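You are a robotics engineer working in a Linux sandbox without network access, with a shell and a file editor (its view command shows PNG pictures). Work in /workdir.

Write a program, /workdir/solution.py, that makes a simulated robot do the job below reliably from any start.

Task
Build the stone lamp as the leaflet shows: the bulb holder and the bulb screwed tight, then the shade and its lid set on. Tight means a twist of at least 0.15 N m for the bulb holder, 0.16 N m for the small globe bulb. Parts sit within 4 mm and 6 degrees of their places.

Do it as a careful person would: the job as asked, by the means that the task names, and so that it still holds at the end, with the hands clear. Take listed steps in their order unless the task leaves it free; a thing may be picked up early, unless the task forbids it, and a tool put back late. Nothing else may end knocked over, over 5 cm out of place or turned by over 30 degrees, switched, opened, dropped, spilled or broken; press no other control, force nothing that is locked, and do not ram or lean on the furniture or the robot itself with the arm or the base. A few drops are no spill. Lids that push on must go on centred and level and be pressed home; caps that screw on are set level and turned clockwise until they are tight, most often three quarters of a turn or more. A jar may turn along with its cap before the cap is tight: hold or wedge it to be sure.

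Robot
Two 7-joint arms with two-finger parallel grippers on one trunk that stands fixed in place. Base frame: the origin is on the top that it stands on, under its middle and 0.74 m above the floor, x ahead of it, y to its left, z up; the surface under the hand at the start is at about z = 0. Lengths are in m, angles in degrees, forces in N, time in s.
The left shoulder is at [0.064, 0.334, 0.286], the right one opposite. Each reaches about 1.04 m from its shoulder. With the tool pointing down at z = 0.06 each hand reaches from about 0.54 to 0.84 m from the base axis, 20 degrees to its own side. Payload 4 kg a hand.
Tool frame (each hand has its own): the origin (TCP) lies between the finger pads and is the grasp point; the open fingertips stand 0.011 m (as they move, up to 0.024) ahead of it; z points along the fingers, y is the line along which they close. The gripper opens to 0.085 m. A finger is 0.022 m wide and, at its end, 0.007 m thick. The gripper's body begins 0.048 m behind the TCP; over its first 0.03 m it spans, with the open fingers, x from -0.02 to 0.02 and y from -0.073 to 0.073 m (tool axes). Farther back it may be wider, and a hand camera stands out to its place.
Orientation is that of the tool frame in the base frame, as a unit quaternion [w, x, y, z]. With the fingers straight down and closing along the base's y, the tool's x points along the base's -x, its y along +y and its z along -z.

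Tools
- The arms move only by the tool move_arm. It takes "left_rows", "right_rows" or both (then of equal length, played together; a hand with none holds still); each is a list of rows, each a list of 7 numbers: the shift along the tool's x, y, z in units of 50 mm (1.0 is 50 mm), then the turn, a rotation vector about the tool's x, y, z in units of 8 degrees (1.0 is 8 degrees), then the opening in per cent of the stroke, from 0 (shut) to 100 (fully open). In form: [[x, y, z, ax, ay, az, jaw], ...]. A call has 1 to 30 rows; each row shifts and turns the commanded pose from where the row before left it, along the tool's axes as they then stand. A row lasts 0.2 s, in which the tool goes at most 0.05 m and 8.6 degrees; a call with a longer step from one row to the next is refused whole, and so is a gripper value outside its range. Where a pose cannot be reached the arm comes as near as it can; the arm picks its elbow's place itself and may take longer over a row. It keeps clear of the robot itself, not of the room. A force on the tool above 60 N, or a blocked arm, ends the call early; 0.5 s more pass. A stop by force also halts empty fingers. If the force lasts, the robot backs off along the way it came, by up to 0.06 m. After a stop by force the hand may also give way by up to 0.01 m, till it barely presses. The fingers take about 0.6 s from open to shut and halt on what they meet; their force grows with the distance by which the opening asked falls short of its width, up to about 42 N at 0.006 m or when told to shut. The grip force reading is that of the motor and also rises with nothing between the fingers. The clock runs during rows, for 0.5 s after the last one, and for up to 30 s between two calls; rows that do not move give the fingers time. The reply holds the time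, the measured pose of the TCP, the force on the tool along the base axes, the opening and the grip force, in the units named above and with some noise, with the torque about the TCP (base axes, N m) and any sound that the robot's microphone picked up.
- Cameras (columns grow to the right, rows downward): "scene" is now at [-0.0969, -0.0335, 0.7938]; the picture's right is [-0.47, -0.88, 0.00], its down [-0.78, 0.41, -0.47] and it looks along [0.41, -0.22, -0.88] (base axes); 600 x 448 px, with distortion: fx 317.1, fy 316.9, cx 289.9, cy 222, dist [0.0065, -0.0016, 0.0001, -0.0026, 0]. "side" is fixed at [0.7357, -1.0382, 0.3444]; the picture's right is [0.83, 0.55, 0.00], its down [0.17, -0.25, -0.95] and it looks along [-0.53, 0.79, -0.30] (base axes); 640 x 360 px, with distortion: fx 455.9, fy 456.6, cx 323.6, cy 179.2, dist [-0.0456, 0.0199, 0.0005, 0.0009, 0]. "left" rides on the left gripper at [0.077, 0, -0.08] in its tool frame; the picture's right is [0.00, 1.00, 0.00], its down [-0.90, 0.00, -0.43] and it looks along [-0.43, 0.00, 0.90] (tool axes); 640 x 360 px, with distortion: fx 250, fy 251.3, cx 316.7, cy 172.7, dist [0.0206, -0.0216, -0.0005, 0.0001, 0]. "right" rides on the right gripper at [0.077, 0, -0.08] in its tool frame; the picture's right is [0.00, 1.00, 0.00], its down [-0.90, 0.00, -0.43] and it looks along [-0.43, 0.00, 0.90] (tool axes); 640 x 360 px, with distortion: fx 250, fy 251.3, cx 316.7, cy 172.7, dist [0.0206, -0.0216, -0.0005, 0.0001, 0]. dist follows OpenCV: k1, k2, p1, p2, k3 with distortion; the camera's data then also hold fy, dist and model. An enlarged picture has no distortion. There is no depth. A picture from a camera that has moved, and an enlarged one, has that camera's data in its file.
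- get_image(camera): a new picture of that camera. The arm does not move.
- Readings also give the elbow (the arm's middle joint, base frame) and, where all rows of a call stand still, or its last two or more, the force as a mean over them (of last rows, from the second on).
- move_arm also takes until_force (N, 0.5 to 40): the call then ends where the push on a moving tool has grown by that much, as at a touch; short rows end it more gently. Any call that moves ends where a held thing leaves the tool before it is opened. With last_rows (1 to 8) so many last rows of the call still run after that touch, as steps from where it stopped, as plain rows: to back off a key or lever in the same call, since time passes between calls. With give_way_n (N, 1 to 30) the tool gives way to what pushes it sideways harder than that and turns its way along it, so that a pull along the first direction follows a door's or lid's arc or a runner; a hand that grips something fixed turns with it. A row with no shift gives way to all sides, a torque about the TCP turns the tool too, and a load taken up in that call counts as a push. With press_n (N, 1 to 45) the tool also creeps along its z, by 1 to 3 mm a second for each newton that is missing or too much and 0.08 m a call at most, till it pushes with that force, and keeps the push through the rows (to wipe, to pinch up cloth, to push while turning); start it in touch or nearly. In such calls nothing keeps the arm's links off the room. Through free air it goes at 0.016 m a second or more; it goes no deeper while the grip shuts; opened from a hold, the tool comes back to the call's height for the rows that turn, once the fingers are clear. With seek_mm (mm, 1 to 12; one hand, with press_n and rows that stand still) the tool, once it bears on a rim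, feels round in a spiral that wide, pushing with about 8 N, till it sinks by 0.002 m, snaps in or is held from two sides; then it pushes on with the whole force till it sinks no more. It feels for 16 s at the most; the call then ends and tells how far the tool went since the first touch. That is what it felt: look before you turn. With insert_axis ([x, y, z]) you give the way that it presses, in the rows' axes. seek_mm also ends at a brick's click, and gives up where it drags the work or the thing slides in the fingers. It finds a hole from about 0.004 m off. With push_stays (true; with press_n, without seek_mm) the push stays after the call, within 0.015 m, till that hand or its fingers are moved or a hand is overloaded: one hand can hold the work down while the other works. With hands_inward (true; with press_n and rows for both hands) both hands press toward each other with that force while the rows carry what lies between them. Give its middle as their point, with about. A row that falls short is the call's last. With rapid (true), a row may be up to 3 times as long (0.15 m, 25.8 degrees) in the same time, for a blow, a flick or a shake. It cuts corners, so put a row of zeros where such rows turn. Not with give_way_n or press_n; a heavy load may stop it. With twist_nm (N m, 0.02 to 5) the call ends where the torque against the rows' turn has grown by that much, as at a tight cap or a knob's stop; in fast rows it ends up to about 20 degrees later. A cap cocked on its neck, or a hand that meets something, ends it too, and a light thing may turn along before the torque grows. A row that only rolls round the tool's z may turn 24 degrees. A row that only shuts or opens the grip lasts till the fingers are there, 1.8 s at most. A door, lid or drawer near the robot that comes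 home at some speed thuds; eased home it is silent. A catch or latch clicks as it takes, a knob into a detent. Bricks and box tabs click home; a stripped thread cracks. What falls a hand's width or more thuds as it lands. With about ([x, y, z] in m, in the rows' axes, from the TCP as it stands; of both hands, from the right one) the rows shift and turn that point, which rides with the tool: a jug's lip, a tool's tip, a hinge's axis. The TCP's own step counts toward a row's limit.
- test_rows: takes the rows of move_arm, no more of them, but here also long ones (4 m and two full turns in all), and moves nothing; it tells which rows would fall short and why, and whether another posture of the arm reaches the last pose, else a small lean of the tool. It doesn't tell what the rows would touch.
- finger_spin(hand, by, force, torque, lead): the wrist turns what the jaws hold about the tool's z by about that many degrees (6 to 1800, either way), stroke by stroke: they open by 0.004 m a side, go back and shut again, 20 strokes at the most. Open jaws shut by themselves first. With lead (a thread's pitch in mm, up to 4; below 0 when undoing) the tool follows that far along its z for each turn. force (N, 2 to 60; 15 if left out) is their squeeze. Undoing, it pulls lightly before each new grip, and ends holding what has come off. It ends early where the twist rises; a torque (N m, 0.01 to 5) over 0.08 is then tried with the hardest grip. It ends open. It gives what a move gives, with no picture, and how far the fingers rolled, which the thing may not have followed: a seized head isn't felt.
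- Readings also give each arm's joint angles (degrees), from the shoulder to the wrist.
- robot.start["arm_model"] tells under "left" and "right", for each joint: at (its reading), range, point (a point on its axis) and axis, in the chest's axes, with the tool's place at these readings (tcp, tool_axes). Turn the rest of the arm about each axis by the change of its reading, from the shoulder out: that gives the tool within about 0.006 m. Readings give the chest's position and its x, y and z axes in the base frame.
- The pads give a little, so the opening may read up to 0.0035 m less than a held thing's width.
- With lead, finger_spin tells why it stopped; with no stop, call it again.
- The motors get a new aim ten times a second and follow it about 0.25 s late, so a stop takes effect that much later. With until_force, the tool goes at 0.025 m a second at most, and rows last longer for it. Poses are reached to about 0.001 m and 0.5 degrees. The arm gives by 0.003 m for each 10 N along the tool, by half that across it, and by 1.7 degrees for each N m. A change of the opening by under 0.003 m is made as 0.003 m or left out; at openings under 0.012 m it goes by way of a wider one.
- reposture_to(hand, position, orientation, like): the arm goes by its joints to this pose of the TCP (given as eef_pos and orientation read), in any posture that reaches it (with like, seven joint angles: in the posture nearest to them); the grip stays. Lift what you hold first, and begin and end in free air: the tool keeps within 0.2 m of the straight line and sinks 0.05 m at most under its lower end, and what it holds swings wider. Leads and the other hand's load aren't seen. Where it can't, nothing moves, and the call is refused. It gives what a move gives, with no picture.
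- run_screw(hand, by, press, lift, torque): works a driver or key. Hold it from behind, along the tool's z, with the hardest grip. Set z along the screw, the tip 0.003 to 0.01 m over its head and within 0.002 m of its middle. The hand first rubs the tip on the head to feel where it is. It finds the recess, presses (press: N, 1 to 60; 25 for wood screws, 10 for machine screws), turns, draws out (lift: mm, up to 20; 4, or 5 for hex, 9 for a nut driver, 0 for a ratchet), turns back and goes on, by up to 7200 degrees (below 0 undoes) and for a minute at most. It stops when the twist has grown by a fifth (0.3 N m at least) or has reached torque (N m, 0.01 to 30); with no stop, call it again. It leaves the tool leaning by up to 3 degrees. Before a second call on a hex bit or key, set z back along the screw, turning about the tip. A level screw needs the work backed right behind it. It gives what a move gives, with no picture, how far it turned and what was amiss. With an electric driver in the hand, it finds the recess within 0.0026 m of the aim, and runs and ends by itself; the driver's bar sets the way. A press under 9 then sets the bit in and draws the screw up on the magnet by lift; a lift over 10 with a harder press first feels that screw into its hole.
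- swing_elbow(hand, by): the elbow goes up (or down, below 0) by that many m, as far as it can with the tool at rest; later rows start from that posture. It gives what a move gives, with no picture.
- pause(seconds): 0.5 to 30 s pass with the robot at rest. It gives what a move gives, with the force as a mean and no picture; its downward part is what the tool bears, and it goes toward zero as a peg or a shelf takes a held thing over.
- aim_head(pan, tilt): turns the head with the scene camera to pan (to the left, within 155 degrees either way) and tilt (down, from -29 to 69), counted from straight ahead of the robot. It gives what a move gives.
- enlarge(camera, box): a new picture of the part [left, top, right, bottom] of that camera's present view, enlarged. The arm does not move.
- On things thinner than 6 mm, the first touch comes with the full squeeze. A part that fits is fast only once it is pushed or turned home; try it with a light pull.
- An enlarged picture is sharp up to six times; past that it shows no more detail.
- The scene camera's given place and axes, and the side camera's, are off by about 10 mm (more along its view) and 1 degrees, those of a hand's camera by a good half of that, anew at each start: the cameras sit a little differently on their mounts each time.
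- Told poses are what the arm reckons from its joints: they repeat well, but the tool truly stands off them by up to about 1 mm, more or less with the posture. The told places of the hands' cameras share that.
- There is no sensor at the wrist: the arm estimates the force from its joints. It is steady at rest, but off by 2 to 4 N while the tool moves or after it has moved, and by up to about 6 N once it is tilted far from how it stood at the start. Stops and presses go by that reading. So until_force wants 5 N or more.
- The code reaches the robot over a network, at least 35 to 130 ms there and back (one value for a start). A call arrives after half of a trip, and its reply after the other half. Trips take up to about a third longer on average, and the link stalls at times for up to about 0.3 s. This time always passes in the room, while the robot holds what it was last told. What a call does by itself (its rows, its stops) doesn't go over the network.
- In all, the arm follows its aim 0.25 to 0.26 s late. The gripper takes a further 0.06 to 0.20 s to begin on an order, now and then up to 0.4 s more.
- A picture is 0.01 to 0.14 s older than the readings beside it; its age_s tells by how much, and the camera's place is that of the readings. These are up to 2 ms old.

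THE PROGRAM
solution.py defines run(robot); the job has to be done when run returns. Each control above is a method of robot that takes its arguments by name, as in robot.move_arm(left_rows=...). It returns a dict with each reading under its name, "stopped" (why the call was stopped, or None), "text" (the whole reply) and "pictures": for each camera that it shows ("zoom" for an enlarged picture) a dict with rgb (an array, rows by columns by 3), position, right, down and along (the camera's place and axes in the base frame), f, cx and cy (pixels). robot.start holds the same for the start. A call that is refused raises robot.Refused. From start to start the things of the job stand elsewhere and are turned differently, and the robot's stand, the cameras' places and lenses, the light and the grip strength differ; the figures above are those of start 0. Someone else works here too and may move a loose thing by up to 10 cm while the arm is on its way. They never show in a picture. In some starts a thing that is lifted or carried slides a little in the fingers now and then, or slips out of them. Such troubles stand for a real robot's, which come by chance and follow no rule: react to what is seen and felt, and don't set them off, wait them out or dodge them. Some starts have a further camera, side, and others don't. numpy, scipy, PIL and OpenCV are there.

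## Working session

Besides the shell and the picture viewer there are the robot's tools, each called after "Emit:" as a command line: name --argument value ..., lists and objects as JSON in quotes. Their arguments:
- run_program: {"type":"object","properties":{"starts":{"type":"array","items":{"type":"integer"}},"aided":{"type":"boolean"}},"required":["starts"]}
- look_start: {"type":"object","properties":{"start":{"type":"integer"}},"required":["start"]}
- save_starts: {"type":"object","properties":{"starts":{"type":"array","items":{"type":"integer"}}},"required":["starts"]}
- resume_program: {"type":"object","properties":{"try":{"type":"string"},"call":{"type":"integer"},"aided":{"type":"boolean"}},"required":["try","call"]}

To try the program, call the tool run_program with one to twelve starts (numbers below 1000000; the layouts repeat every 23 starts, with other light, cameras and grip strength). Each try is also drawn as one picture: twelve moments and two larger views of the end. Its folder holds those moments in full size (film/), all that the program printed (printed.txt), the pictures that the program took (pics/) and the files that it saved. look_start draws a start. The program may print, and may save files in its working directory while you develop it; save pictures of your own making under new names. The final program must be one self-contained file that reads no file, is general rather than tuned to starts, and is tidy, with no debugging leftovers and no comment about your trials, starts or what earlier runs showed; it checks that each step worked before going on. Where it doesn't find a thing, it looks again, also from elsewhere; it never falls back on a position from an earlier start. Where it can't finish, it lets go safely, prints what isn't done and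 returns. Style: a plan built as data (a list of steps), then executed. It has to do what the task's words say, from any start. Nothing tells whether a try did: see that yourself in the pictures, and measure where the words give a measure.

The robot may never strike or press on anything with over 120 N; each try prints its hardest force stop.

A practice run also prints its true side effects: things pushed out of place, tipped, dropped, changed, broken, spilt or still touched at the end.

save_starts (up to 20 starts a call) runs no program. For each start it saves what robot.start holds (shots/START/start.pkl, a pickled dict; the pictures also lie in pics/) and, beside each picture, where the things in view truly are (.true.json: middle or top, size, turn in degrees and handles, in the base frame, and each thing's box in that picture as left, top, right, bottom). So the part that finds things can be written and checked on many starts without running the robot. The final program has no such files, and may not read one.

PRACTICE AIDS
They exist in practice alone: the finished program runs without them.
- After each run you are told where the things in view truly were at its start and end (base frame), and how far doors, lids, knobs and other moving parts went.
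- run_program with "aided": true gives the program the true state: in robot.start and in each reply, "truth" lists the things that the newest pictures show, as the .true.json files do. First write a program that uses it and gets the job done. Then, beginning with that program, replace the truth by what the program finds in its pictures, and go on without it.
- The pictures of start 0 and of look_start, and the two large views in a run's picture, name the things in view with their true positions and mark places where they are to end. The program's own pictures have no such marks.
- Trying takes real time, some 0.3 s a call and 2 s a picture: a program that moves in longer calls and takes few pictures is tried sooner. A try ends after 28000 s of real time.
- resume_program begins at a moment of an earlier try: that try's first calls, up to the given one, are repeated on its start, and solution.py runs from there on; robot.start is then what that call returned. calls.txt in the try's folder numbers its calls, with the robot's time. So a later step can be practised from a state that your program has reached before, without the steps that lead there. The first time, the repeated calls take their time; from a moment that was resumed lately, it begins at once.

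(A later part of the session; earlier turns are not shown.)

```bash
cd /workdir && cat src/g_arm.py src/h_survey.py
```

```text
# ----------------------------------------------------------------------------- an arm

UPPER_ARM, FOREARM, WRIST = 0.4208, 0.3143, 0.3095
JOINT_RANGES = np.array([[-125, 125], [-45, 105], [-1, 1], [14, 141], [-140, 140], [12, 112], [-166, 166]], float)
JOINT_WEIGHTS = np.array([1, 1, 0, 1, 0.6, 0.6, 0.25])
TRAVEL_ROOM = 0.025


class Arm:
    """Readings, kinematics and motions of one arm. Joint angles are kept with the signs that
    make both arms alike; planning leaves the third joint at zero, with the elbow up."""

    def __init__(self, robot, readings, room, name):
        self.robot, self.readings, self.room, self.name = robot, readings, room, name
        self.side = 1 if name == "left" else -1
        self.signs = np.array([-self.side, 1, self.side, 1, self.side, 1, self.side])
        self.shoulder = np.array(readings["chest position"]) + [0.06, 0.33 * self.side, 0]
        self.other, self.held, self.jaws = None, None, STROKE
        self.mount, self.grey = Pose(np.zeros(3)), np.full(3, 100.0)

    def read(self, key):
        return np.array(self.readings[f"{self.name}_{key}"], float)

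    @property
    def pose(self):
        return Pose(self.read("eef_pos"), Rotation.from_quat(np.roll(self.read("orientation"), -1)).as_matrix())

    @property
    def opening(self):
        return float(self.read("opening"))

    @property
    def plumb(self):
        """Straight down, in the tool's axes."""
        return (self.pose.R.T @ -UP).tolist()

    def call(self, control, **arguments):
        reply = getattr(self.robot, control)(**arguments)
        self.readings.update({key: value for key, value in reply.items() if key != "pictures"})
        return reply

    # kinematics

    def links(self, q):
        """Elbow, wrist and tool pose for these joint angles."""
        upper = rot_z(q[0]) @ rot_y(q[1])
        lower = upper @ rot_z(q[2]) @ rot_y(q[3])
        R = lower @ rot_z(q[4]) @ rot_y(q[5]) @ rot_z(q[6] + 180)
        elbow = self.shoulder + UPPER_ARM * upper[:, 2]
        wrist = elbow + FOREARM * lower[:, 2]
        return elbow, wrist, Pose(wrist + WRIST * R[:, 2], R)

    def solve(self, pose):
        """Joint angles for a tool pose; they may lie out of range."""
        w = pose.p - WRIST * pose.axis - self.shoulder
        far = np.linalg.norm(w)
        bend = np.arccos(np.clip((far ** 2 - UPPER_ARM ** 2 - FOREARM ** 2) / (2 * UPPER_ARM * FOREARM), -1, 1))
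        lift = np.arccos(w[2] / far) - np.arctan2(FOREARM * np.sin(bend), UPPER_ARM + FOREARM * np.cos(bend))
        swing = np.arctan2(w[1], w[0])
        m = (rot_z(np.degrees(swing)) @ rot_y(np.degrees(lift + bend))).T @ pose.R
        hand = np.arctan2(m[1, 2], m[0, 2]), np.arccos(np.clip(m[2, 2], -1, 1)), np.arctan2(-m[2, 1], m[2, 0])
        return np.degrees([swing, lift, 0, bend, *hand])

    def slack(self, pose):
        """By how many degrees the tightest joint stays within its range at this pose."""
        q = self.solve(pose)
        return float(np.delete(np.minimum(q - JOINT_RANGES[:, 0], JOINT_RANGES[:, 1] - q), 2).min())

    def joints(self):
        q, true = self.solve(self.pose), self.signs * self.read("joint angles")
        q[6] += 360 * np.round((true[6] - q[6]) / 360)
        return q

    def posts(self, parked=False):
        """The arm as thick rods, for the other one to keep clear of."""
        elbow, wrist, tool = self.links(self.solve(self.berth()) if parked else self.signs * self.read("joint angles"))
        return [(self.shoulder, elbow, 0.065), (elbow, wrist, 0.06), (wrist, tool.p - 0.1 * tool.axis, 0.06),
                (tool.outward(np.array([0.03, 0, -0.13])), tool.p - 0.05 * tool.axis, 0.085)]

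    # keeping clear

    def balls(self):
        """The hand, roughly, and what it holds."""
        balls = [BODY[::3], BODY[-15:], finger_balls(round(self.opening, 3))[::3]]
        if self.held is not None:
            balls.append(with_radius(self.held.pose.outward(self.held.shape.skin[::2])))
        return np.vstack(balls)

    def gaps(self, poses, balls, things, parked=False):
        """For each ball of the arm at these poses: its gap to the ground, and to anything else."""
        spots = []
        for pose in poses:
            elbow, wrist, _ = self.links(self.solve(pose))
            spots += [np.column_stack([pose.outward(balls[:, :3]), balls[:, 3]]),
                      with_radius(np.linspace(elbow, wrist, 6), 0.05)]
        points, radii = np.vstack(spots)[:, :3], np.vstack(spots)[:, 3]
        rest = np.minimum(self.room.fixture_distance(points, self.other.posts(parked)),
                          self.room.thing_distance(points, things))
        return self.room.ground_distance(points) - radii, rest - radii

    def clearance(self, poses, balls):
        return float(np.min(self.gaps(poses, balls, self.room.things())))

    def sweep(self, stops):
        """Poses, one row apart, along straight lines between these joint angles."""
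        path, last = [self.links(stops[0])[2]], None
        for start, end in zip(stops, stops[1:]):
            for q in np.linspace(start, end, int(np.abs(end - start).sum() / 2) + 2):
                pose = self.links(q)[2]
                far, swing = path[-1].gap(pose)
                if far > 0.04 or swing > 8:
                    path.append(last)
                last = pose
            path.append(last)
        return path

    def detour(self, start, goal, clear):
        """Joint angles on a way round things, found by growing branches from both ends till they meet."""
        def grow(tree, aim):
            branch = min(tree, key=lambda branch: np.linalg.norm((branch[-1] - aim) * JOINT_WEIGHTS))
            steps = np.linspace(branch[-1], aim, int(np.linalg.norm((branch[-1] - aim) * JOINT_WEIGHTS) / 2.5) + 2)[1:]
            reached = list(takewhile(lambda q: clear(self.links(q)[2]), steps))
            tree.append(branch + reached[-1:])
            return len(reached) == len(steps)

        random, trees = np.random.default_rng(0), ([[start]], [[goal]])
        for _ in range(600):
            spot, angles = random.uniform([0.2, -0.6, 0.12], [0.55, 0.6, 0.45]), random.uniform([0, -60], [360, 60])
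            aim = Pose(spot, downward(*angles))
            if self.slack(aim) > 0 and all([grow(tree, self.solve(aim)) for tree in trees]):
                return trees[0][-1] + trees[1][-1][-2::-1]
        return None

    def route(self, goal, searching=True):
        """The lowest way to the goal with room to spare, else the roomiest that will do, else
        a detour if one is searched for, else None."""
        balls, start, here = self.balls(), self.pose, self.joints()
        ends = [(end, 0.7 * self.clearance([end], balls) - 0.001) for end in (start, goal)]

        def lack(path):
            gaps = np.min(self.gaps(path, balls, self.room.things()), axis=0).reshape(len(path), -1).min(axis=1)
            wanted = np.array([min(TRAVEL_ROOM, *(gap + 0.15 * np.linalg.norm(pose.p - end.p) for end, gap in ends))
                               for pose in path])
            return max(0, np.max(wanted - gaps)) if np.all(gaps >= np.minimum(wanted, 0.4 * wanted)) else np.inf

        best, least = None, np.inf
        for height in (0.0, 0.15, 0.21, 0.27, 0.33, 0.39, 0.45):
            tops = [self.solve(end.raised(max(0, height - end.p[2]))) for end in (start, goal)]
            tops[0][6] += 360 * np.round((here[6] - tops[0][6]) / 360)
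            tops = [np.clip(q, JOINT_RANGES[:, 0] - 4, JOINT_RANGES[:, 1] + 4) for q in tops]
            path = self.sweep([here, *tops, self.solve(goal)])
            best, least = min((best, least), (path, lack(path)), key=lambda way: way[1])
            if least == 0:
                break
        if least > 0.008 and searching:
            stops = self.detour(here, self.solve(goal), lambda pose: lack([pose]) < 0.006)
            best = self.sweep(stops) if stops else best
        return best and best[1:-1] + [goal]

    # moving

    def play(self, rows, **options):
        """Runs rows with the jaws as they are; returns why they were stopped, if they were."""
        for first in range(0, len(rows), 30):
            batch = [[*map(float, row), 100 * self.jaws / STROKE] for row in rows[first:first + 30]]
            stopped = self.call("move_arm", **{f"{self.name}_rows": batch}, **options)["stopped"]
            if self.held is not None and self.opening < 1.6 * self.held.shape.band[0]:
                kind, self.held = self.held.kind, None
                raise Trouble(f"the {kind} slipped out of the {self.name} hand")
            if stopped:
                return stopped
        return None

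    def follow(self, *poses, step=0.04, **options):
        """Goes through these poses in straight lines."""
        rows, last = [], self.pose
        for pose in poses:
            start, (far, swing) = last, last.gap(pose)
            count = int(max(far / step, swing / 8.3, 0) + 0.9999)
            for k in range(count):
                following = start.toward(pose, (k + 1) / count)
                move, last = last.inverse() @ following, following
                rows.append([*move.p / 0.05, *Rotation.from_matrix(move.R).as_rotvec(degrees=True) / 8])
        return self.play(rows, **options)

    def is_at(self, pose, distance=0.004, angle=2.0):
        far, swing = self.pose.gap(pose)
        return far < distance and swing < angle

    def settle(self, pose):
        """Goes straight to a near pose, and takes out what error is left."""
        for _ in range(3):
            if self.is_at(pose, 0.0004, 0.4):
                return
            self.follow(pose, step=0.015)
        if not self.is_at(pose, 0.002):
            raise Trouble(f"the {self.name} hand does not reach a pose it needs")

    def head_for(self, goal):
        path = self.route(goal)
        if path is None:
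            raise Trouble(f"there is no clear way for the {self.name} hand")
        self.follow(*path, step=0.045)

    def travel(self, goal):
        for attempt in range(4):
            if attempt == 2:
                self.straighten()
            if not self.is_at(goal):
                self.head_for(goal)
            if self.is_at(goal):
                return
        raise Trouble(f"the {self.name} hand does not get where it should")

    def is_twisted(self):
        """Whether the shoulder has wound itself up, so that it may run into its stops."""
        return np.abs(self.read("joint angles")[[0, 2]]).max() > 115 or abs(self.read("joint angles")[2]) > 90

    def straighten(self):
        """Brings the arm back into its plain posture, high in front of its shoulder."""
        plain = Pose(np.array([0.42, self.shoulder[1], 0.4]), downward(0))
        for like in ({"like": (self.signs * self.solve(plain)).tolist()}, {}):
            self.head_for(plain)
            if self.pose.p[2] > 0.36:
                with suppress(self.robot.Refused):
                    self.call("reposture_to", hand=self.name, position=plain.p.tolist(), orientation=[0, 1, 0, 0],
                              **like)
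                    return

    def set_jaws(self, opening):
        self.jaws = min(opening, STROKE)
        self.play([np.zeros(6)])

    def berth(self):
        """A pose out at the arm's own side, where it leaves the board to the other one."""
        y = self.side * max(0.4, self.side * self.room.board.p[1] + 0.42)
        aside = y - self.shoulder[1]
        ahead = np.sqrt(max(0.3 ** 2 - aside ** 2, 0.1 ** 2))
        return Pose(np.array([self.shoulder[0] + ahead, y, 0.38]), downward(heading_of([ahead, aside])))

    def park(self):
        self.travel(self.berth())

    # looking

    def picture(self, box=(0, 0, 640, 360)):
        return self.robot.enlarge(camera=self.name, box=[float(v) for v in box])["pictures"]["zoom"]

    def view(self, box=(0, 0, 640, 360)):
        return View(self.picture(box), self.grey, self.mount, self.pose, self.opening)

    def close_up(self, point, radius):
        """An enlarged view of a ball around the point."""
        lens = self.robot.start["pictures"][self.name]
        x, y, z = (self.pose @ CAMERA @ self.mount).inward(point)
        z = max(z, 0.02)
        half = np.clip(lens["f"] * radius * (x * x + y * y + z * z) ** 0.5 / z ** 2, 32, 180)
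        u = np.clip(lens["cx"] + lens["f"] * x / z, half, 640 - half)
        v = np.clip(lens["cy"] + lens["f"] * y / z, half, 360 - half)
        return self.view((u - half, v - half, u + half, v + half))


# ----------------------------------------------------------------------------- board, leaflet and lamp

def flat_grid(xs, ys, height):
    return np.stack([*np.meshgrid(xs, ys, indexing="ij"), np.full((len(xs), len(ys)), height)], axis=-1)


def greyness(views, points):
    """At these points: 1 where the views show grey or white, -1 where they show wood."""
    seen = np.array([view.shows(points) for view in views])
    grey = np.array([2 * view.sample(view.paint("grey"), points) - 1 for view in views])
    return (seen * grey).sum(axis=0) / np.maximum(seen.sum(axis=0), 1)


def best_place(evidence, inside, around):
    """Where a mask is most unlike the band around it: the cell, and by how much."""
    kernel = inside / inside.sum() - around / around.sum()
    scores = cv2.filter2D(evidence, -1, kernel, borderType=cv2.BORDER_CONSTANT)
    return np.unravel_index(scores.argmax(), scores.shape), float(scores.max())


def find_board(views):
    """The board's pose: a grey rectangle with wood all round it."""
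    cell = 0.005
    grid = flat_grid(np.arange(0, 0.8, cell), np.arange(-0.9, 0.9, cell), BOARD_TOP)
    evidence = np.zeros(grid.shape[:2])
    for view in views:
        warm, seen = tones(view.sample(view.rgb, grid), view.grey)[1], view.shows(grid)
        evidence += seen * np.clip((np.percentile(warm[seen], [15, 85]).mean() - warm) / 0.15, -1, 1) / len(views)
    patch = flat_grid(np.arange(-55, 56) * cell, np.arange(-85, 86) * cell, 0)
    trials = []
    for yaw in range(-24, 25, 3):
        outside = box_distance((patch @ rot_z(yaw))[..., :2], 0, BOARD_HALF - BOARD_TRIM)
        place, score = best_place(evidence, (outside < 0) & (outside > -0.04), (outside > 0.004) & (outside < 0.025))
        trials.append((score, Pose(grid[place] * [1, 1, 0], rot_z(yaw))))
    score, board = max(trials, key=lambda trial: trial[0])
    if score < 0.5:
        raise Trouble("the board is not to be seen")
    return board


def board_grey(view, board):
    """The colour that the lit board has in this camera."""
    grid = board.outward(flat_grid(*(np.linspace(-0.9, 0.9, 60) * half for half in BOARD_HALF), BOARD_TOP))
    colours = view.sample(view.rgb, grid)[view.shows(grid)]
    if len(colours) < 300:
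        raise Trouble("too little of the board is in view")
    light, warm, _ = tones(colours, view.grey)
    plain = np.abs(warm - np.median(warm)) < 0.1
    return np.median(colours[plain & (light >= np.percentile(light[plain], 30))], axis=0)


def align_border(pose, sides, things, views, reaches, turning):
    """Slides a grey or white face over the table till its sides lie on the pictures' edges. A side
    has a start, an end and a way out, and shows from outside (1), from inside (-1) or always (0)."""
    spots = [np.linspace(start, end, int(np.linalg.norm(np.subtract(end, start)) / 0.005))[1:-1]
             for start, end, *_ in sides]
    normals, facing = (np.repeat([side[k] for side in sides], list(map(len, spots)), axis=0) for k in (2, 3))
    for reach in reaches:
        points, across = pose.outward(np.vstack(spots)), normals @ pose.R.T
        rows, offsets, weights = [np.zeros((0, 3))], [[]], [[]]
        for view in views:
            seen = view.shows(points) & ~hidden_by(things)(view, points)
            seen &= facing * ((view.camera.p - points) * across).sum(axis=1) >= 0
            if seen.sum() > 8:
                offset, plain, _ = find_edges(view, "grey", points[seen], across[seen], seen[seen], reach)
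                rows.append(np.column_stack([across[seen, :2], np.cross(points - pose.p, across)[seen, 2]]))
                offsets.append(offset)
                weights.append(plain)
        firm = np.diag([1, 1, 0.2 if turning else 1e3])
        step = solve(np.vstack(rows), np.concatenate(offsets), np.concatenate(weights), reach, firm, np.zeros(3))
        pose = Pose(pose.p + [*step[:2], 0], rot_z(np.degrees(step[2])) @ pose.R)
    return pose


def align_fixtures(room, views, reaches, turning=True):
    """Corrects the places of the board and the leaflet, which is a tent with open ends."""
    (x, y), z = BOARD_HALF - BOARD_TRIM, BOARD_TOP
    sides = [((s * x, -y, z), (s * x, y, z), (s, 0, 0), 0) for s in (1, -1)]
    sides += [((-x, s * y, z), (x, s * y, z), (0, s, 0), 0) for s in (1, -1)]
    room.board = align_border(room.board, sides, room.things(), views, reaches, turning)
    if room.leaflet is not None:
        y, sides = LEAFLET_HALF, [((0, -LEAFLET_HALF, 0), (0, LEAFLET_HALF, 0), (-1, 0, 0), 0)]
        for s, (lean, facing) in product((1, -1), ((LEAFLET_LEAN, -1), (90, 1))):
            sides.append(((0, s * y, 0), 0.12 * direction(0, lean) + [0, s * y, 0], (0, s, 0), facing))
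        room.leaflet = align_border(room.leaflet, sides, room.things(), views, (2 * reaches[0], *reaches), turning)


def find_leaflet(views, board):
    """The middle of the leaflet's foot: a pale slope that rises from the wood behind the board."""
    cell, trials = 0.005, []
    ys = np.arange(-0.7, 0.7, cell)
    width = np.abs(np.arange(-50, 51) * cell)[None] - LEAFLET_HALF
    for x in BOARD_HALF[0] + np.arange(0.01, 0.2, 0.004):
        slope = flat_grid(np.linspace(0.002, 0.011, 4), ys, 0)
        slope[..., 2] = slope[..., 0] / np.tan(np.radians(LEAFLET_LEAN))
        before = flat_grid(np.array([-0.009, -0.004]), ys, 0)
        pale, wood = (greyness(views, board.outward(g + [x, 0, 0])).mean(axis=0) for g in (slope, before))
        (_, at), score = best_place((pale - np.maximum(wood, -0.5))[None], width < 0, width > 0)
        trials.append((score, board @ Pose(np.array([x, ys[at], 0]))))
    score, foot = max(trials, key=lambda trial: trial[0])
    return foot if score > 0.3 else None


def find_lamp(views, board):
    """The lamp's foot is the one wide round thing on the board."""
    cell = 0.004
    grid = board.outward(flat_grid(*(np.arange(-half, half, cell) for half in BOARD_HALF + 0.03), 0.025))
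    brown = sum(view.shows(grid) * view.sample(view.paint("brown"), grid) for view in views) / len(views)
    far = np.linalg.norm(flat_grid(*[np.arange(-22, 23) * cell] * 2, 0), axis=-1)
    place, score = best_place(brown - 0.5 * greyness(views, grid), far < 0.06, (far > 0.07) & (far < 0.085))
    if score < 0.35:
        raise Trouble("the lamp base is not to be seen")
    return Pose(np.append(grid[place][:2], BOARD_TOP))


def match_pads(view, reach):
    """Pairs the borders of the pads' pale flanks with the picture's edges, as match does."""
    x, ys, zs = PAD_FLANK
    (inner, outer), (near, far) = np.add(ys, view.opening / 2), np.add(zs, fingertip(view.opening))
    corners = np.array([[x, inner, near], [x, inner, far], [x, outer, far], [x, outer, near]])
    sides = np.roll(corners, -1, axis=0) - corners
    points = np.vstack([corners + share * sides for share in np.linspace(0.2, 0.8, 12)])
    points, along = (np.vstack([v, v * [1, -1, 1]]) for v in (points, np.tile(sides, (12, 1))))
    points, along = view.tool.outward(points), along @ view.tool.R.T
    across = unit(np.cross(points - view.camera.p, along))
    offsets, plain, _ = find_edges(view, "grey", points, across, np.zeros(len(points), bool), reach)
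    return points, across, offsets, plain


def mount_rows(view, points, across):
    """How far edges move across their lines as the camera shifts and turns on its mount."""
    return np.hstack([-across @ view.camera.R, np.cross(across, points - view.camera.p) @ view.camera.R])


def align_lamp(room, views, reaches, in_hand=(), above=0.0, arm=None, pads=None):
    """Puts the lamp's lines above some height on the pictures' edges and tells how well they fit.
    Given the arm, and perhaps a view of its pads, it also works out how its camera truly sits."""
    before = room.lamp.p[:2]
    for reach in reaches:
        pieces, rows, offsets, weights = room.lamp_pieces(), [], [], []
        for view, piece in product(views, pieces):
            if piece[0] is FOOT and reach < 0.002 or piece[1].p[2] + piece[0].height < above:
                continue
            others = [other for other in pieces if other is not piece] + room.things()[len(pieces):] + list(in_hand)
            points, across, offset, weight, *_ = match(*piece, view, reach, 0.002, hidden_by(others))
            high = points[:, 2] > above
            rows.append(np.hstack([across[:, :2], mount_rows(view, points, across)])[high])
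            offsets.append(offset[high])
            weights.append(weight[high])
        if pads is not None:
            pads.mount = arm.mount
            points, across, offset, weight = match_pads(pads, reach)
            rows.append(np.hstack([0 * across[:, :2], mount_rows(pads, points, across)]))
            offsets.append(offset)
            weights.append(10 * weight)
        rows, offsets, weights = np.vstack(rows), np.concatenate(offsets), np.concatenate(weights)
        firm, off = np.diag([0.7] * 2 + [1e4] * 6), np.zeros(8)
        if above:
            off[:2] = room.lamp.p[:2] - before
        if arm is not None:
            firm = np.diag([0.1, 0.1, 0.4, 0.4, 0.1, 0.2, 0.2, 0.2])
            off[2:] = *arm.mount.p, *Rotation.from_matrix(arm.mount.R).as_rotvec()
        step = solve(rows, offsets, weights, reach, firm, -firm @ off)
        room.lamp = room.lamp.shifted([*step[:2], 0])
        if arm is not None:
            arm.mount = arm.mount @ Pose(step[2:5], turn(step[5:]))
            for view in views:
                view.mount = arm.mount
    return float(np.sum(weights / (1 + (offsets / 0.0006) ** 2)) / max(len(weights), 40))


def viewpoints(arm, target, distance, lean, aside=0.0):
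    """Poses in reach from which the hand's camera shows the target, above the fingertips."""
    offset = CAMERA.outward(distance * unit(np.array([np.tan(np.radians(aside)), -0.15, 1])))
    poses = [Pose(target - R @ offset, R) for R in (downward(heading, lean) for heading in range(0, 360, 15))]
    return [pose for pose in poses if arm.slack(pose) > 3]


def go_to_any(arm, poses):
    """Goes to the first of these poses that is well clear, and tells whether there was one."""
    poses = [pose for pose in poses if pose.p[2] > 0.13 and arm.clearance([pose], arm.balls()) > 0.03]
    for pose, searching in [(pose, False) for pose in poses] + [(pose, True) for pose in poses[:1]]:
        if arm.route(pose, searching):
            arm.travel(pose)
            return True
    return False


def fit_mount(arm, stations, pads):
    """Works out the lamp's place and the camera's mount from views all round the lamp, each
    station with a wide view first; tells how well the worst station fits."""
    room, views = arm.room, sum(stations, [])
    align_lamp(room, [station[0] for station in stations], (0.022, 0.016, 0.012, 0.008, 0.005), arm=arm)
    for view in views:
        view.mount = arm.mount
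    align_lamp(room, views, (0.005, 0.003, 0.002, 0.0015), arm=arm)
    align_lamp(room, views, (0.0025, 0.0018, 0.0012, 0.001), arm=arm, pads=pads)
    lamp = room.lamp
    worst = min(align_lamp(room, station, (0.001,)) for station in stations)
    room.lamp = lamp
    return worst


def calibrate(arm):
    """Views the lamp from several sides, to find where it is and how the camera sits; tells
    whether the views agree."""
    room, stations, places = arm.room, [], []
    tour = [(-130, 0.27, 5, 15), (-75, 0.25, -25, -20), (-20, 0.33, -5, 0), (30, 0.25, -25, 20),
            (80, 0.27, 5, -15), (130, 0.25, -20, 0)]
    for wrist_turn, distance, lean, aside in tour:
        poses = viewpoints(arm, room.on_lamp(0.08).p, distance, lean, aside)
        if go_to_any(arm, sorted(poses, key=lambda pose: abs(arm.solve(pose)[6] - wrist_turn))):
            wide = arm.close_up(room.on_lamp(0.05).p, 0.11)
            align_lamp(room, [wide], (0.024, 0.016, 0.01, 0.006, 0.004, 0.002))
            stations.append([wide, arm.close_up(room.on_lamp(0.03).p, 0.03), arm.close_up(room.on_lamp(0.15).p, 0.025)])
            places.append(room.lamp.p)
            room.lamp = Pose(np.mean(places, axis=0))
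    return len(stations) >= 3 and fit_mount(arm, stations, arm.view()) > 0.13
```

```bash
cd /workdir && cat src/i_scan.py src/j_plan.py
```

```text
# ----------------------------------------------------------------------------- the loose parts

DARK_PAINTS = ("brown", "green", "red", "blue", "purple")


def in_sight(arm, view, point):
    """Whether neither the robot nor the leaflet stands between the camera and the point."""
    ray = np.linspace(point + 0.01 * unit(view.camera.p - point), view.camera.p, 40)
    return arm.room.fixture_distance(ray, arm.other.posts() + arm.posts()[:1]).min() > 0


def examine(arm, kind, point):
    """Looks closely at what may be a part of this kind; notes and returns what it is, or None."""
    room = arm.room
    view = arm.close_up(point, 0.6 * SHAPES[kind].size + 0.008)
    others = room.lamp_pieces() + [(part.shape, part.pose) for part in room.apart_from(kind, point)]
    part = identify([like for like in lookalikes(kind) if like in room.to_build], view, point, room, others)
    if part.score < PLAIN_ENOUGH or min(post_distance(part.middle, *post) for post in ROBOT_POSTS) < 0.015:
        return None
    room.note(part)
    return part


def forget_gone(arm, view):
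    """Strikes out the parts whose places are in plain view and empty, not just covered by the part that is due."""
    room = arm.room
    room.parts = [part for part in room.parts if part.kind in room.to_build]
    for part in list(room.parts):
        skin = part.pose.outward(part.shape.skin[::7])
        seen = view.shows(skin, 0.004) & ~hidden_by(room.things(but=part))(view, skin)
        if seen.all() and in_sight(arm, view, part.middle) and painted(part.shape, part.pose, view) < 0.15:
            if not any(painted(part.shape, part.pose, view, SHAPES[due].paint) > 0.5 for due in room.to_build[:1]):
                room.parts.remove(part)


def unexplained(view, kind, room, grid):
    """This kind's paint at these points, apart from what may belong to known things. The part
    that is due may have fallen on one of them."""
    paint, perches = SHAPES[kind].paint, DARK_PAINTS if kind == room.to_build[0] else ()
    known = np.any([silhouette(shape, pose, view) for shape, pose in room.things()
                    if shape.paint == paint or shape.paint not in perches], axis=0)
    known = cv2.dilate(known.astype(np.float32), np.ones((5, 5)))
    return view.sample(view.paint(paint) * (1 - known), grid)


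def against_table(view, room, grid):
    """Which of these points show against the table, and not the floor, the leaflet or the robot."""
    eye = view.camera.p
    behind = eye + (grid - eye) * eye[2] / (eye[2] - grid[..., 2:])
    inside = -box_distance(room.board.inward(behind)[..., :2], 0, TABLE_HALF)
    return np.min([inside, room.fixture_distance(grid), room.fixture_distance(behind)], axis=0) > 0.006


def scan(arm):
    """Brings the list of loose parts up to date with all that the hand's camera shows from here."""
    room, view, cell = arm.room, arm.view(), 0.003
    forget_gone(arm, view)
    grid = room.board.outward(flat_grid(*(np.arange(-half, half, cell) for half in TABLE_HALF), 0.02))
    far = np.linalg.norm(flat_grid(*[np.arange(-16, 17) * cell] * 2, 0), axis=-1)
    wanted = [kind for kind in SHAPES if room.missing(kind, BEYOND_DOUBT) > 0]
    if not wanted:
        return view
    seen = view.shows(grid) & (np.linalg.norm(grid - view.camera.p, axis=-1) < min(0.7, 2.5 * view.camera.p[2]))
    bare = seen & against_table(view, room, grid)
    for kind in sorted(wanted, key=lambda kind: -SHAPES[kind].size):
        shape, looks = SHAPES[kind], 0
        unseen = cv2.dilate(1 - seen.astype(np.uint8), (far < 0.7 * shape.radius).astype(np.uint8))
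        kernel = np.where(far < shape.radius, 1 / np.sum(far < shape.radius), 0)
        halo = (far > shape.radius + 0.006) & (far < shape.radius + 0.016)
        kernel -= (1 if shape.paint == "white" else 0.3) * halo / halo.sum()
        untried = unseen == 0
        for _ in range(15):
            if room.missing(kind, BEYOND_DOUBT) <= 0 or looks > room.to_build.count(kind) + 2:
                break
            paint = unexplained(view, kind, room, grid) * bare
            scores = cv2.filter2D(paint, -1, kernel) * untried
            if scores.max() < 0.25:
                break
            point = grid[np.unravel_index(scores.argmax(), scores.shape)]
            untried &= np.linalg.norm(grid - point, axis=-1) > shape.radius + 0.005
            for _ in range(3):
                weights = paint * (np.linalg.norm(grid - point, axis=-1) < 0.55 * shape.size) + 1e-9
                point = np.tensordot(weights, grid) / weights.sum()
            if in_sight(arm, view, point):
                looks += 1
                examine(arm, kind, point)
    return view


# ----------------------------------------------------------------------------- choosing a grip

LEANS = (0, 15, -15, 32, -32, 45, -45, 60, -60, 75, -75, 90, -90, 115, -115, 135, -135)
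ROLLS = range(0, 360, 15)
HOVER = 0.06
LONGEST_SLIDE = 0.055


@dataclass(frozen=True)
class Put:
    """Brings a part down on the lamp. Its underside meets the lamp at the height entry and rests
    at seat, both counted from the lamp's underside. It is best held with this lean between the
    pads. A ring may slide the last bit by itself."""
    kind: str
    entry: float
    seat: float
    lean: float = 0.0
    ring: bool = False

    def __str__(self):
        return f"put the {self.kind} on"


@dataclass(frozen=True)
class Screw:
    """Turns the topmost part, of this pitch, till it is tight with its underside at seat."""
    kind: str
    pitch: float
    seat: float

    def __str__(self):
        return f"screw the {self.kind} tight"


@dataclass
class Pick:
    """A way to take a part where it is so wide or, given a slide, to draw or push it that far."""
    arm: Arm
    part: Part
    tool: Pose
    held: Pose = None
    width: float = 0.0
    opening: float = 0.0
    cost: float = 0.0
    space: float = 0.0
    slide: np.ndarray = None
    drawn: bool = False

    @property
    def hover(self):
        return self.tool.shifted(-HOVER * self.tool.axis)

    @property
    def by_rim(self):
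        return self.width > 2 * self.part.shape.band[0]

    @property
    def at_hand(self):
        return self.arm.is_at(self.hover, 0.04, 35)

    @property
    def effort(self):
        return 0.0005 * self.arm.pose.gap(self.tool)[1] + 0.15 * (not self.at_hand)

    def likeness(self, picks):
        """How many of these picks are much like this one."""
        gaps = [old.tool.gap(self.tool) for old in picks if old.arm is self.arm]
        return sum(far < 0.03 and swing < 25 for far, swing in gaps)


def tool_pose(place, roll, held):
    """Where the tool is when the part that it holds like this is at the place."""
    return place @ Pose(np.zeros(3), rot_z(roll)) @ held.inverse()


def hand_balls(*openings):
    return np.vstack([BODY] + [finger_balls(round(min(opening, STROKE), 4)) for opening in openings])


@lru_cache(maxsize=None)
def grips(shape, band, lean):
    """Where the part's origin may lie in the tool frame when its axis leans so between the
    pads, and a cost that is low for a long and central line of contact; cheapest first."""
    (radius, low, high), R = band, downward(0, lean).T
    tip = fingertip(2 * radius)
    middles = np.array([(x, 0, tip + z) for x in np.arange(-8, 9) * 0.0015 for z in np.arange(-0.026, 0.01, 0.001)])
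    line = middles[:, None] + np.linspace(-0.5, 0.5, 30)[:, None] * (high - low) * R[:, 2]
    on_pad = np.all([(np.abs(shifted[..., 0]) < 0.0095) & (np.abs(shifted[..., 2] - tip + 0.017) < 0.017)
                     for shifted in (line - 0.002 * R[:, 0], line + 0.002 * R[:, 0])], axis=0)
    length = on_pad.mean(axis=1) * (high - low)
    aside = np.abs((line[..., 0] * on_pad).sum(axis=1)) / np.maximum(on_pad.sum(axis=1), 1)
    costs = 0.003 / np.maximum(length, 1e-6) + 30 * aside + 3 * np.abs(middles[:, 2] - tip + 0.008)
    origins, balls = middles - R[:, 2] * (low + high) / 2, hand_balls(2 * radius + 0.006)
    balls = balls[balls[:, 2] > -0.1]
    usable = [k for k in np.argsort(costs) if length[k] > 0.002
              and (shape.distance((balls[:, :3] - origins[k]) @ R) - balls[:, 3]).min() > 0.002]
    return origins[usable], costs[usable]


def release_height(room, step, held):
    """How low the hand can bring a part that it holds like this before it meets the lamp."""
    width = 2 * SHAPES[step.kind].band[0]
    balls = hand_balls(width, width + 0.01)
    points = held.inward(balls[:, :3]) + room.lamp.p
    near = np.hypot(*(points - room.lamp.p)[:, :2].T) < FOOT.radius + balls[:, 3]
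    heights = np.arange(step.seat, room.lamp_top() - room.lamp.p[2] + 0.004, 0.002)
    gaps = room.thing_distance(points[near] + heights[:, None, None] * UP, room.lamp_pieces(), 0.06) - balls[near, 3]
    blocked = np.flatnonzero(gaps.min(axis=1) < 0.0005)
    return heights[blocked[-1]] + 0.002 if len(blocked) else step.seat


def lookout(room, step, roll, held):
    """The pose short of the lamp from which the camera shows both the lamp's top and the part."""
    back = rot_z(roll) @ [-SHAPES[step.kind].radius - 0.02, 0, 0]
    return tool_pose(Pose(np.append(room.lamp.p[:2], room.lamp_top() + 0.022) + back), roll, held)


def strain(arm, poses):
    """A cost for working near the joints' limits, at full stretch or far across the trunk;
    infinite beyond the limits."""
    slack, (swing, _, _, bend, *_) = min(arm.slack(pose) for pose in poses), arm.solve(poses[0])
    cost = 0.02 * max(0, 15 - slack) + 0.01 * max(0, 55 - bend) + 0.004 * max(0, -arm.side * swing - 60)
    return np.inf if slack < 1.5 else cost


def plan_entry(arm, step, held, near=None):
    """The cost, roll and release height for bringing the part on; the cost is infinite if it can't be."""
    room, shape = arm.room, SHAPES[step.kind]
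    release = release_height(room, step, held)
    blinds_camera = held.outward(shape.skin)[:, 0].max() > 0.052
    thread_hidden = step.kind == "bulb" and held.axis[0] > 0.15
    highest = min(step.entry - shape.height - 0.002, step.seat + LONGEST_SLIDE) if step.ring else step.seat
    if blinds_camera or thread_hidden or release > highest:
        return np.inf, 0, release
    options = []
    for roll in ROLLS:
        poses = [lookout(room, step, roll, held)]
        poses += [tool_pose(room.on_lamp(z), roll, held) for z in np.linspace(room.lamp_top(), release, 3)]
        swing = 0 if near is None else abs(arm.solve(poses[0])[6] - near)
        options.append((strain(arm, poses) + 0.0007 * swing, roll, poses))
    balls, loose = hand_balls(2 * shape.radius + 0.01)[::2], room.things()[len(room.lamp_pieces()):]
    for cost, roll, poses in sorted(options, key=lambda option: option[0]):
        if cost == np.inf or np.min(arm.gaps(poses, balls, loose, parked=True)) > 0.012:
            return cost + 15 * (release - step.seat), roll, release
    return np.inf, 0, release


def fingertip_points(*openings):
    boxes = [box for opening in openings for box in zip(*finger_boxes(opening))]
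    ends = np.array(list(product((-1, 0, 1), (-1, 1), (1,))))
    return np.vstack([middle + half * ends for middle, half in boxes if middle[2] + half[2] > 0])


def rough_picks(arms, part, band, step, shunned):
    """For each way to face the part, the best grip that keeps the fingertips off what it rests on
    and, as a last resort, one nearer to either edge of the pads."""
    shape, room, width = part.shape, arms[0].room, 2 * band[0]
    tips, floor = fingertip_points(width, width + 0.012), shape.lowest(part.pose)
    perch = floor + 0.001 if floor > BOARD_TOP + 0.005 else 0.0
    places = [part.pose, shape.flipped(part.pose)] if shape.flips else [part.pose]
    for place, lean, roll in product(places, LEANS, ROLLS):
        R = place.R @ downward(roll, lean)
        slant = angle_between(R[:, 2], -UP)
        origins, costs = grips(shape, band, lean) if slant < 63 else ((), ())
        if not len(origins):
            continue
        spots = place.p + (tips - origins[:, None]) @ R.T
        free = np.flatnonzero(np.minimum(room.ground_distance(spots), spots[..., 2] - perch).min(axis=1) > 0.0012)
        aside = origins[free, 0] - origins[free[:1], 0]
        for arm, k in product(arms, [*free[:1], *free[aside > 0.004][:1], *free[aside < -0.004][:1]]):
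            held = Pose(origins[k], downward(0, lean).T)
            pick = Pick(arm, part, tool_pose(place, roll, held), held, width)
            pick.cost = costs[k] + (k != free[0]) + 0.012 * abs(lean - step.lean) + 0.015 * max(0, slant - 33)
            pick.cost += strain(arm, [pick.tool, pick.hover, pick.tool.raised(HOVER)])
            if pick.cost < np.inf:
                pick.cost += pick.effort + pick.likeness(shunned)
                yield pick


def useful_slides(arms, part):
    """Ways to slide a part over its floor, with what it gains in space and reach; the best first."""
    room = arms[0].room
    others, side = room.things(but=part), 1 if part.shape.lowest(part.pose) < BOARD_TOP / 2 else -1

    def space(spot):
        ledge = side * room.board_edge(spot)[0] + 0.01
        return min(room.thing_distance(spot[None], others)[0], room.fixture_distance(spot), ledge, 0.06)

    def worth(spot):
        from_shoulders = min(np.linalg.norm((spot - arm.shoulder)[:2]) for arm in arms)
        return space(spot) + 0.2 * (min(from_shoulders, 0.2) + min(spot[0], 0.1))

    needed = min(space(part.middle), part.shape.radius + 0.012) - 0.002
    slides = [far * direction(heading, 90) for far, heading in product((0.03, 0.055), ROLLS)]
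    gains = [(worth(part.middle + slide) - worth(part.middle), slide) for slide in slides
             if min(space(part.middle + share * slide) for share in (0.25, 0.5, 0.75)) > needed]
    return sorted((gain for gain in gains if gain[0] > 0.006), key=lambda gain: -gain[0])


def behind(part, slide, R):
    """The tool pose with the shut fingers low behind the part, ready to push it along."""
    balls, floor = finger_balls(0.0)[::3, :3] @ R.T, part.shape.lowest(part.pose)
    spots = np.append(part.middle[:2], floor + min(part.middle[2] - floor, 0.015) - balls[:, 2].min())
    spots = spots - np.arange(0.015, 0.09, 0.002)[:, None] * unit(slide)
    gaps = part.shape.distance(part.pose.inward(spots[:, None] + balls)).min(axis=1)
    return Pose(spots[np.argmax(gaps > 0.003)], R)


def plan_slide(arms, part, shunned):
    """A way to get a hemmed-in part into the open: a ring is drawn under the fingertips, or else
    it is pushed like any other part. None if there is no way."""
    room, slides, options = arms[0].room, useful_slides([arms[0], arms[0].other], part), []
    top = np.append(part.middle[:2], part.shape.highest(part.pose))
    ways = [(*way, True) for way in slides[:3] if part.kind in STACK] + [(*way, False) for way in slides]
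    for (gain, slide, drawn), arm, heading, lean in product(ways, arms, ROLLS, (0, 25, -25, 45, -45)):
        R = downward(heading, lean)
        if arm.slack(Pose(top, R)) > 0:
            tool = Pose(top - R @ [-0.011 * np.sign(lean), 0, fingertip(0)], R)
            pick = Pick(arm, part, tool, slide=slide, drawn=drawn)
            pick.cost = 2.1 - 10 * gain + 0.004 * abs(lean) + (part.pose.tilt / 90 if drawn else 0.4) + pick.effort
            options.append(pick)
    best = None
    for pick in sorted(options, key=lambda pick: pick.cost):
        if best is not None and pick.cost >= best.cost:
            break
        if not pick.drawn:
            pick.tool = behind(part, pick.slide, pick.tool.R)
        poses = [pick.tool, pick.hover, pick.tool.shifted(pick.slide / 2), pick.tool.shifted(pick.slide)]
        pick.cost += strain(pick.arm, poses) + pick.likeness(shunned)
        if pick.cost < (np.inf if best is None else best.cost):
            ground, rest = pick.arm.gaps(poses, hand_balls(0.0)[::2], room.things(but=part), parked=True)
            pick.cost += 60 * max(0, 0.008 - rest.min())
            if ground.min() > 0.001 and rest.min() > 0 and (best is None or pick.cost < best.cost):
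                best = pick
    return best


def plan_pick(arms, part, step, shunned):
    """The best way to take the part, with a view to bringing it on; None if there is none.
    A part out of reach, or a ring with too little space round it (more is wanted after each
    miss), is slid out first."""
    best, entries, room, shape = None, {}, arms[0].room, part.shape
    bands = [shape.band, shape.rim] if shape.rim and part.pose.tilt > 100 else [shape.band]
    floor = shape.lowest(part.pose)
    around = [(other, pose) for other, pose in room.things(but=part) if other.highest(pose) > floor + 0.002]
    for pick in sorted((pick for band in bands for pick in rough_picks(arms, part, band, step, shunned)),
                       key=lambda pick: pick.cost):
        if best is not None and pick.cost >= best.cost:
            break
        poses = [pick.tool.toward(pick.hover, share) for share in (0, 0.08, 0.16, 0.25, 0.45, 1)]
        poses, width = poses + [pick.tool.raised(0.01), pick.tool.raised(0.025)], pick.width
        for spare, extra in ((0.014, 0), (0.008, 0.2)):
            ground, rest = pick.arm.gaps(poses, hand_balls(width, width + spare), around, parked=True)
            if ground.min() > 0.0005 and rest.min() > 0.0015:
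                break
        else:
            continue
        key = pick.arm.name, width, *np.round([*pick.held.p / 0.002, pick.held.axis[0] * 50])
        if key not in entries:
            entries[key] = 4 if pick.by_rim else min(plan_entry(pick.arm, step, pick.held)[0], 4)
        pick.opening, pick.space = width + spare, rest.min()
        pick.cost += extra + 40 * max(0, 0.012 - rest.min()) + entries[key]
        if best is None or pick.cost < best.cost:
            best = pick
    hemmed_in = best is None or step.ring and best.space < 0.004 + 0.003 * len(shunned)
    return (plan_slide(arms, part, shunned) if hemmed_in else None) or best


def plan_rests(arm):
    """Tool poses that set the held part down in the open, as near as can be to how it rests."""
    room, held = arm.room, arm.held
    lean = np.degrees(np.arctan2(held.pose.axis[0], -held.pose.axis[2]))
    stable = (75, -75) if held.kind == "bulb" else (0,)
    slants = sorted(range(-55, 56, 5), key=lambda slant: min(abs(slant - lean - tilt) for tilt in stable))
    ticks = [np.arange(0.04 - half, half - 0.035, 0.02) for half in BOARD_HALF]
    spots = room.board.outward(flat_grid(*ticks, BOARD_TOP)).reshape(-1, 3)
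    space = np.minimum(room.thing_distance(spots, room.things()), room.ground_distance(spots + 0.02 * UP) * 10 - 0.1)
    worth = np.minimum(space, held.shape.size / 2 + 0.04) - 0.05 * np.abs(spots[:, 1])
    balls = hand_balls(arm.opening, arm.opening + 0.01)
    for slant, spot, heading in product(slants[:7:2], spots[np.argsort(-worth)[:12]], range(0, 360, 30)):
        tool = Pose(np.zeros(3), downward(heading, slant))
        place = tool @ held.pose
        tool = tool.shifted(spot - [*held.shape.middle(place)[:2], held.shape.lowest(place)])
        tool = tool.raised(max(0.0, BOARD_TOP + 0.001 - tool.outward(finger_balls(0.03)[:, :3])[:, 2].min()))
        if strain(arm, [tool, tool.raised(HOVER)]) < np.inf:
            ground, rest = arm.gaps([tool], balls, room.things())
            if ground.min() > -0.002 and rest.min() > 0.008:
                yield tool
```

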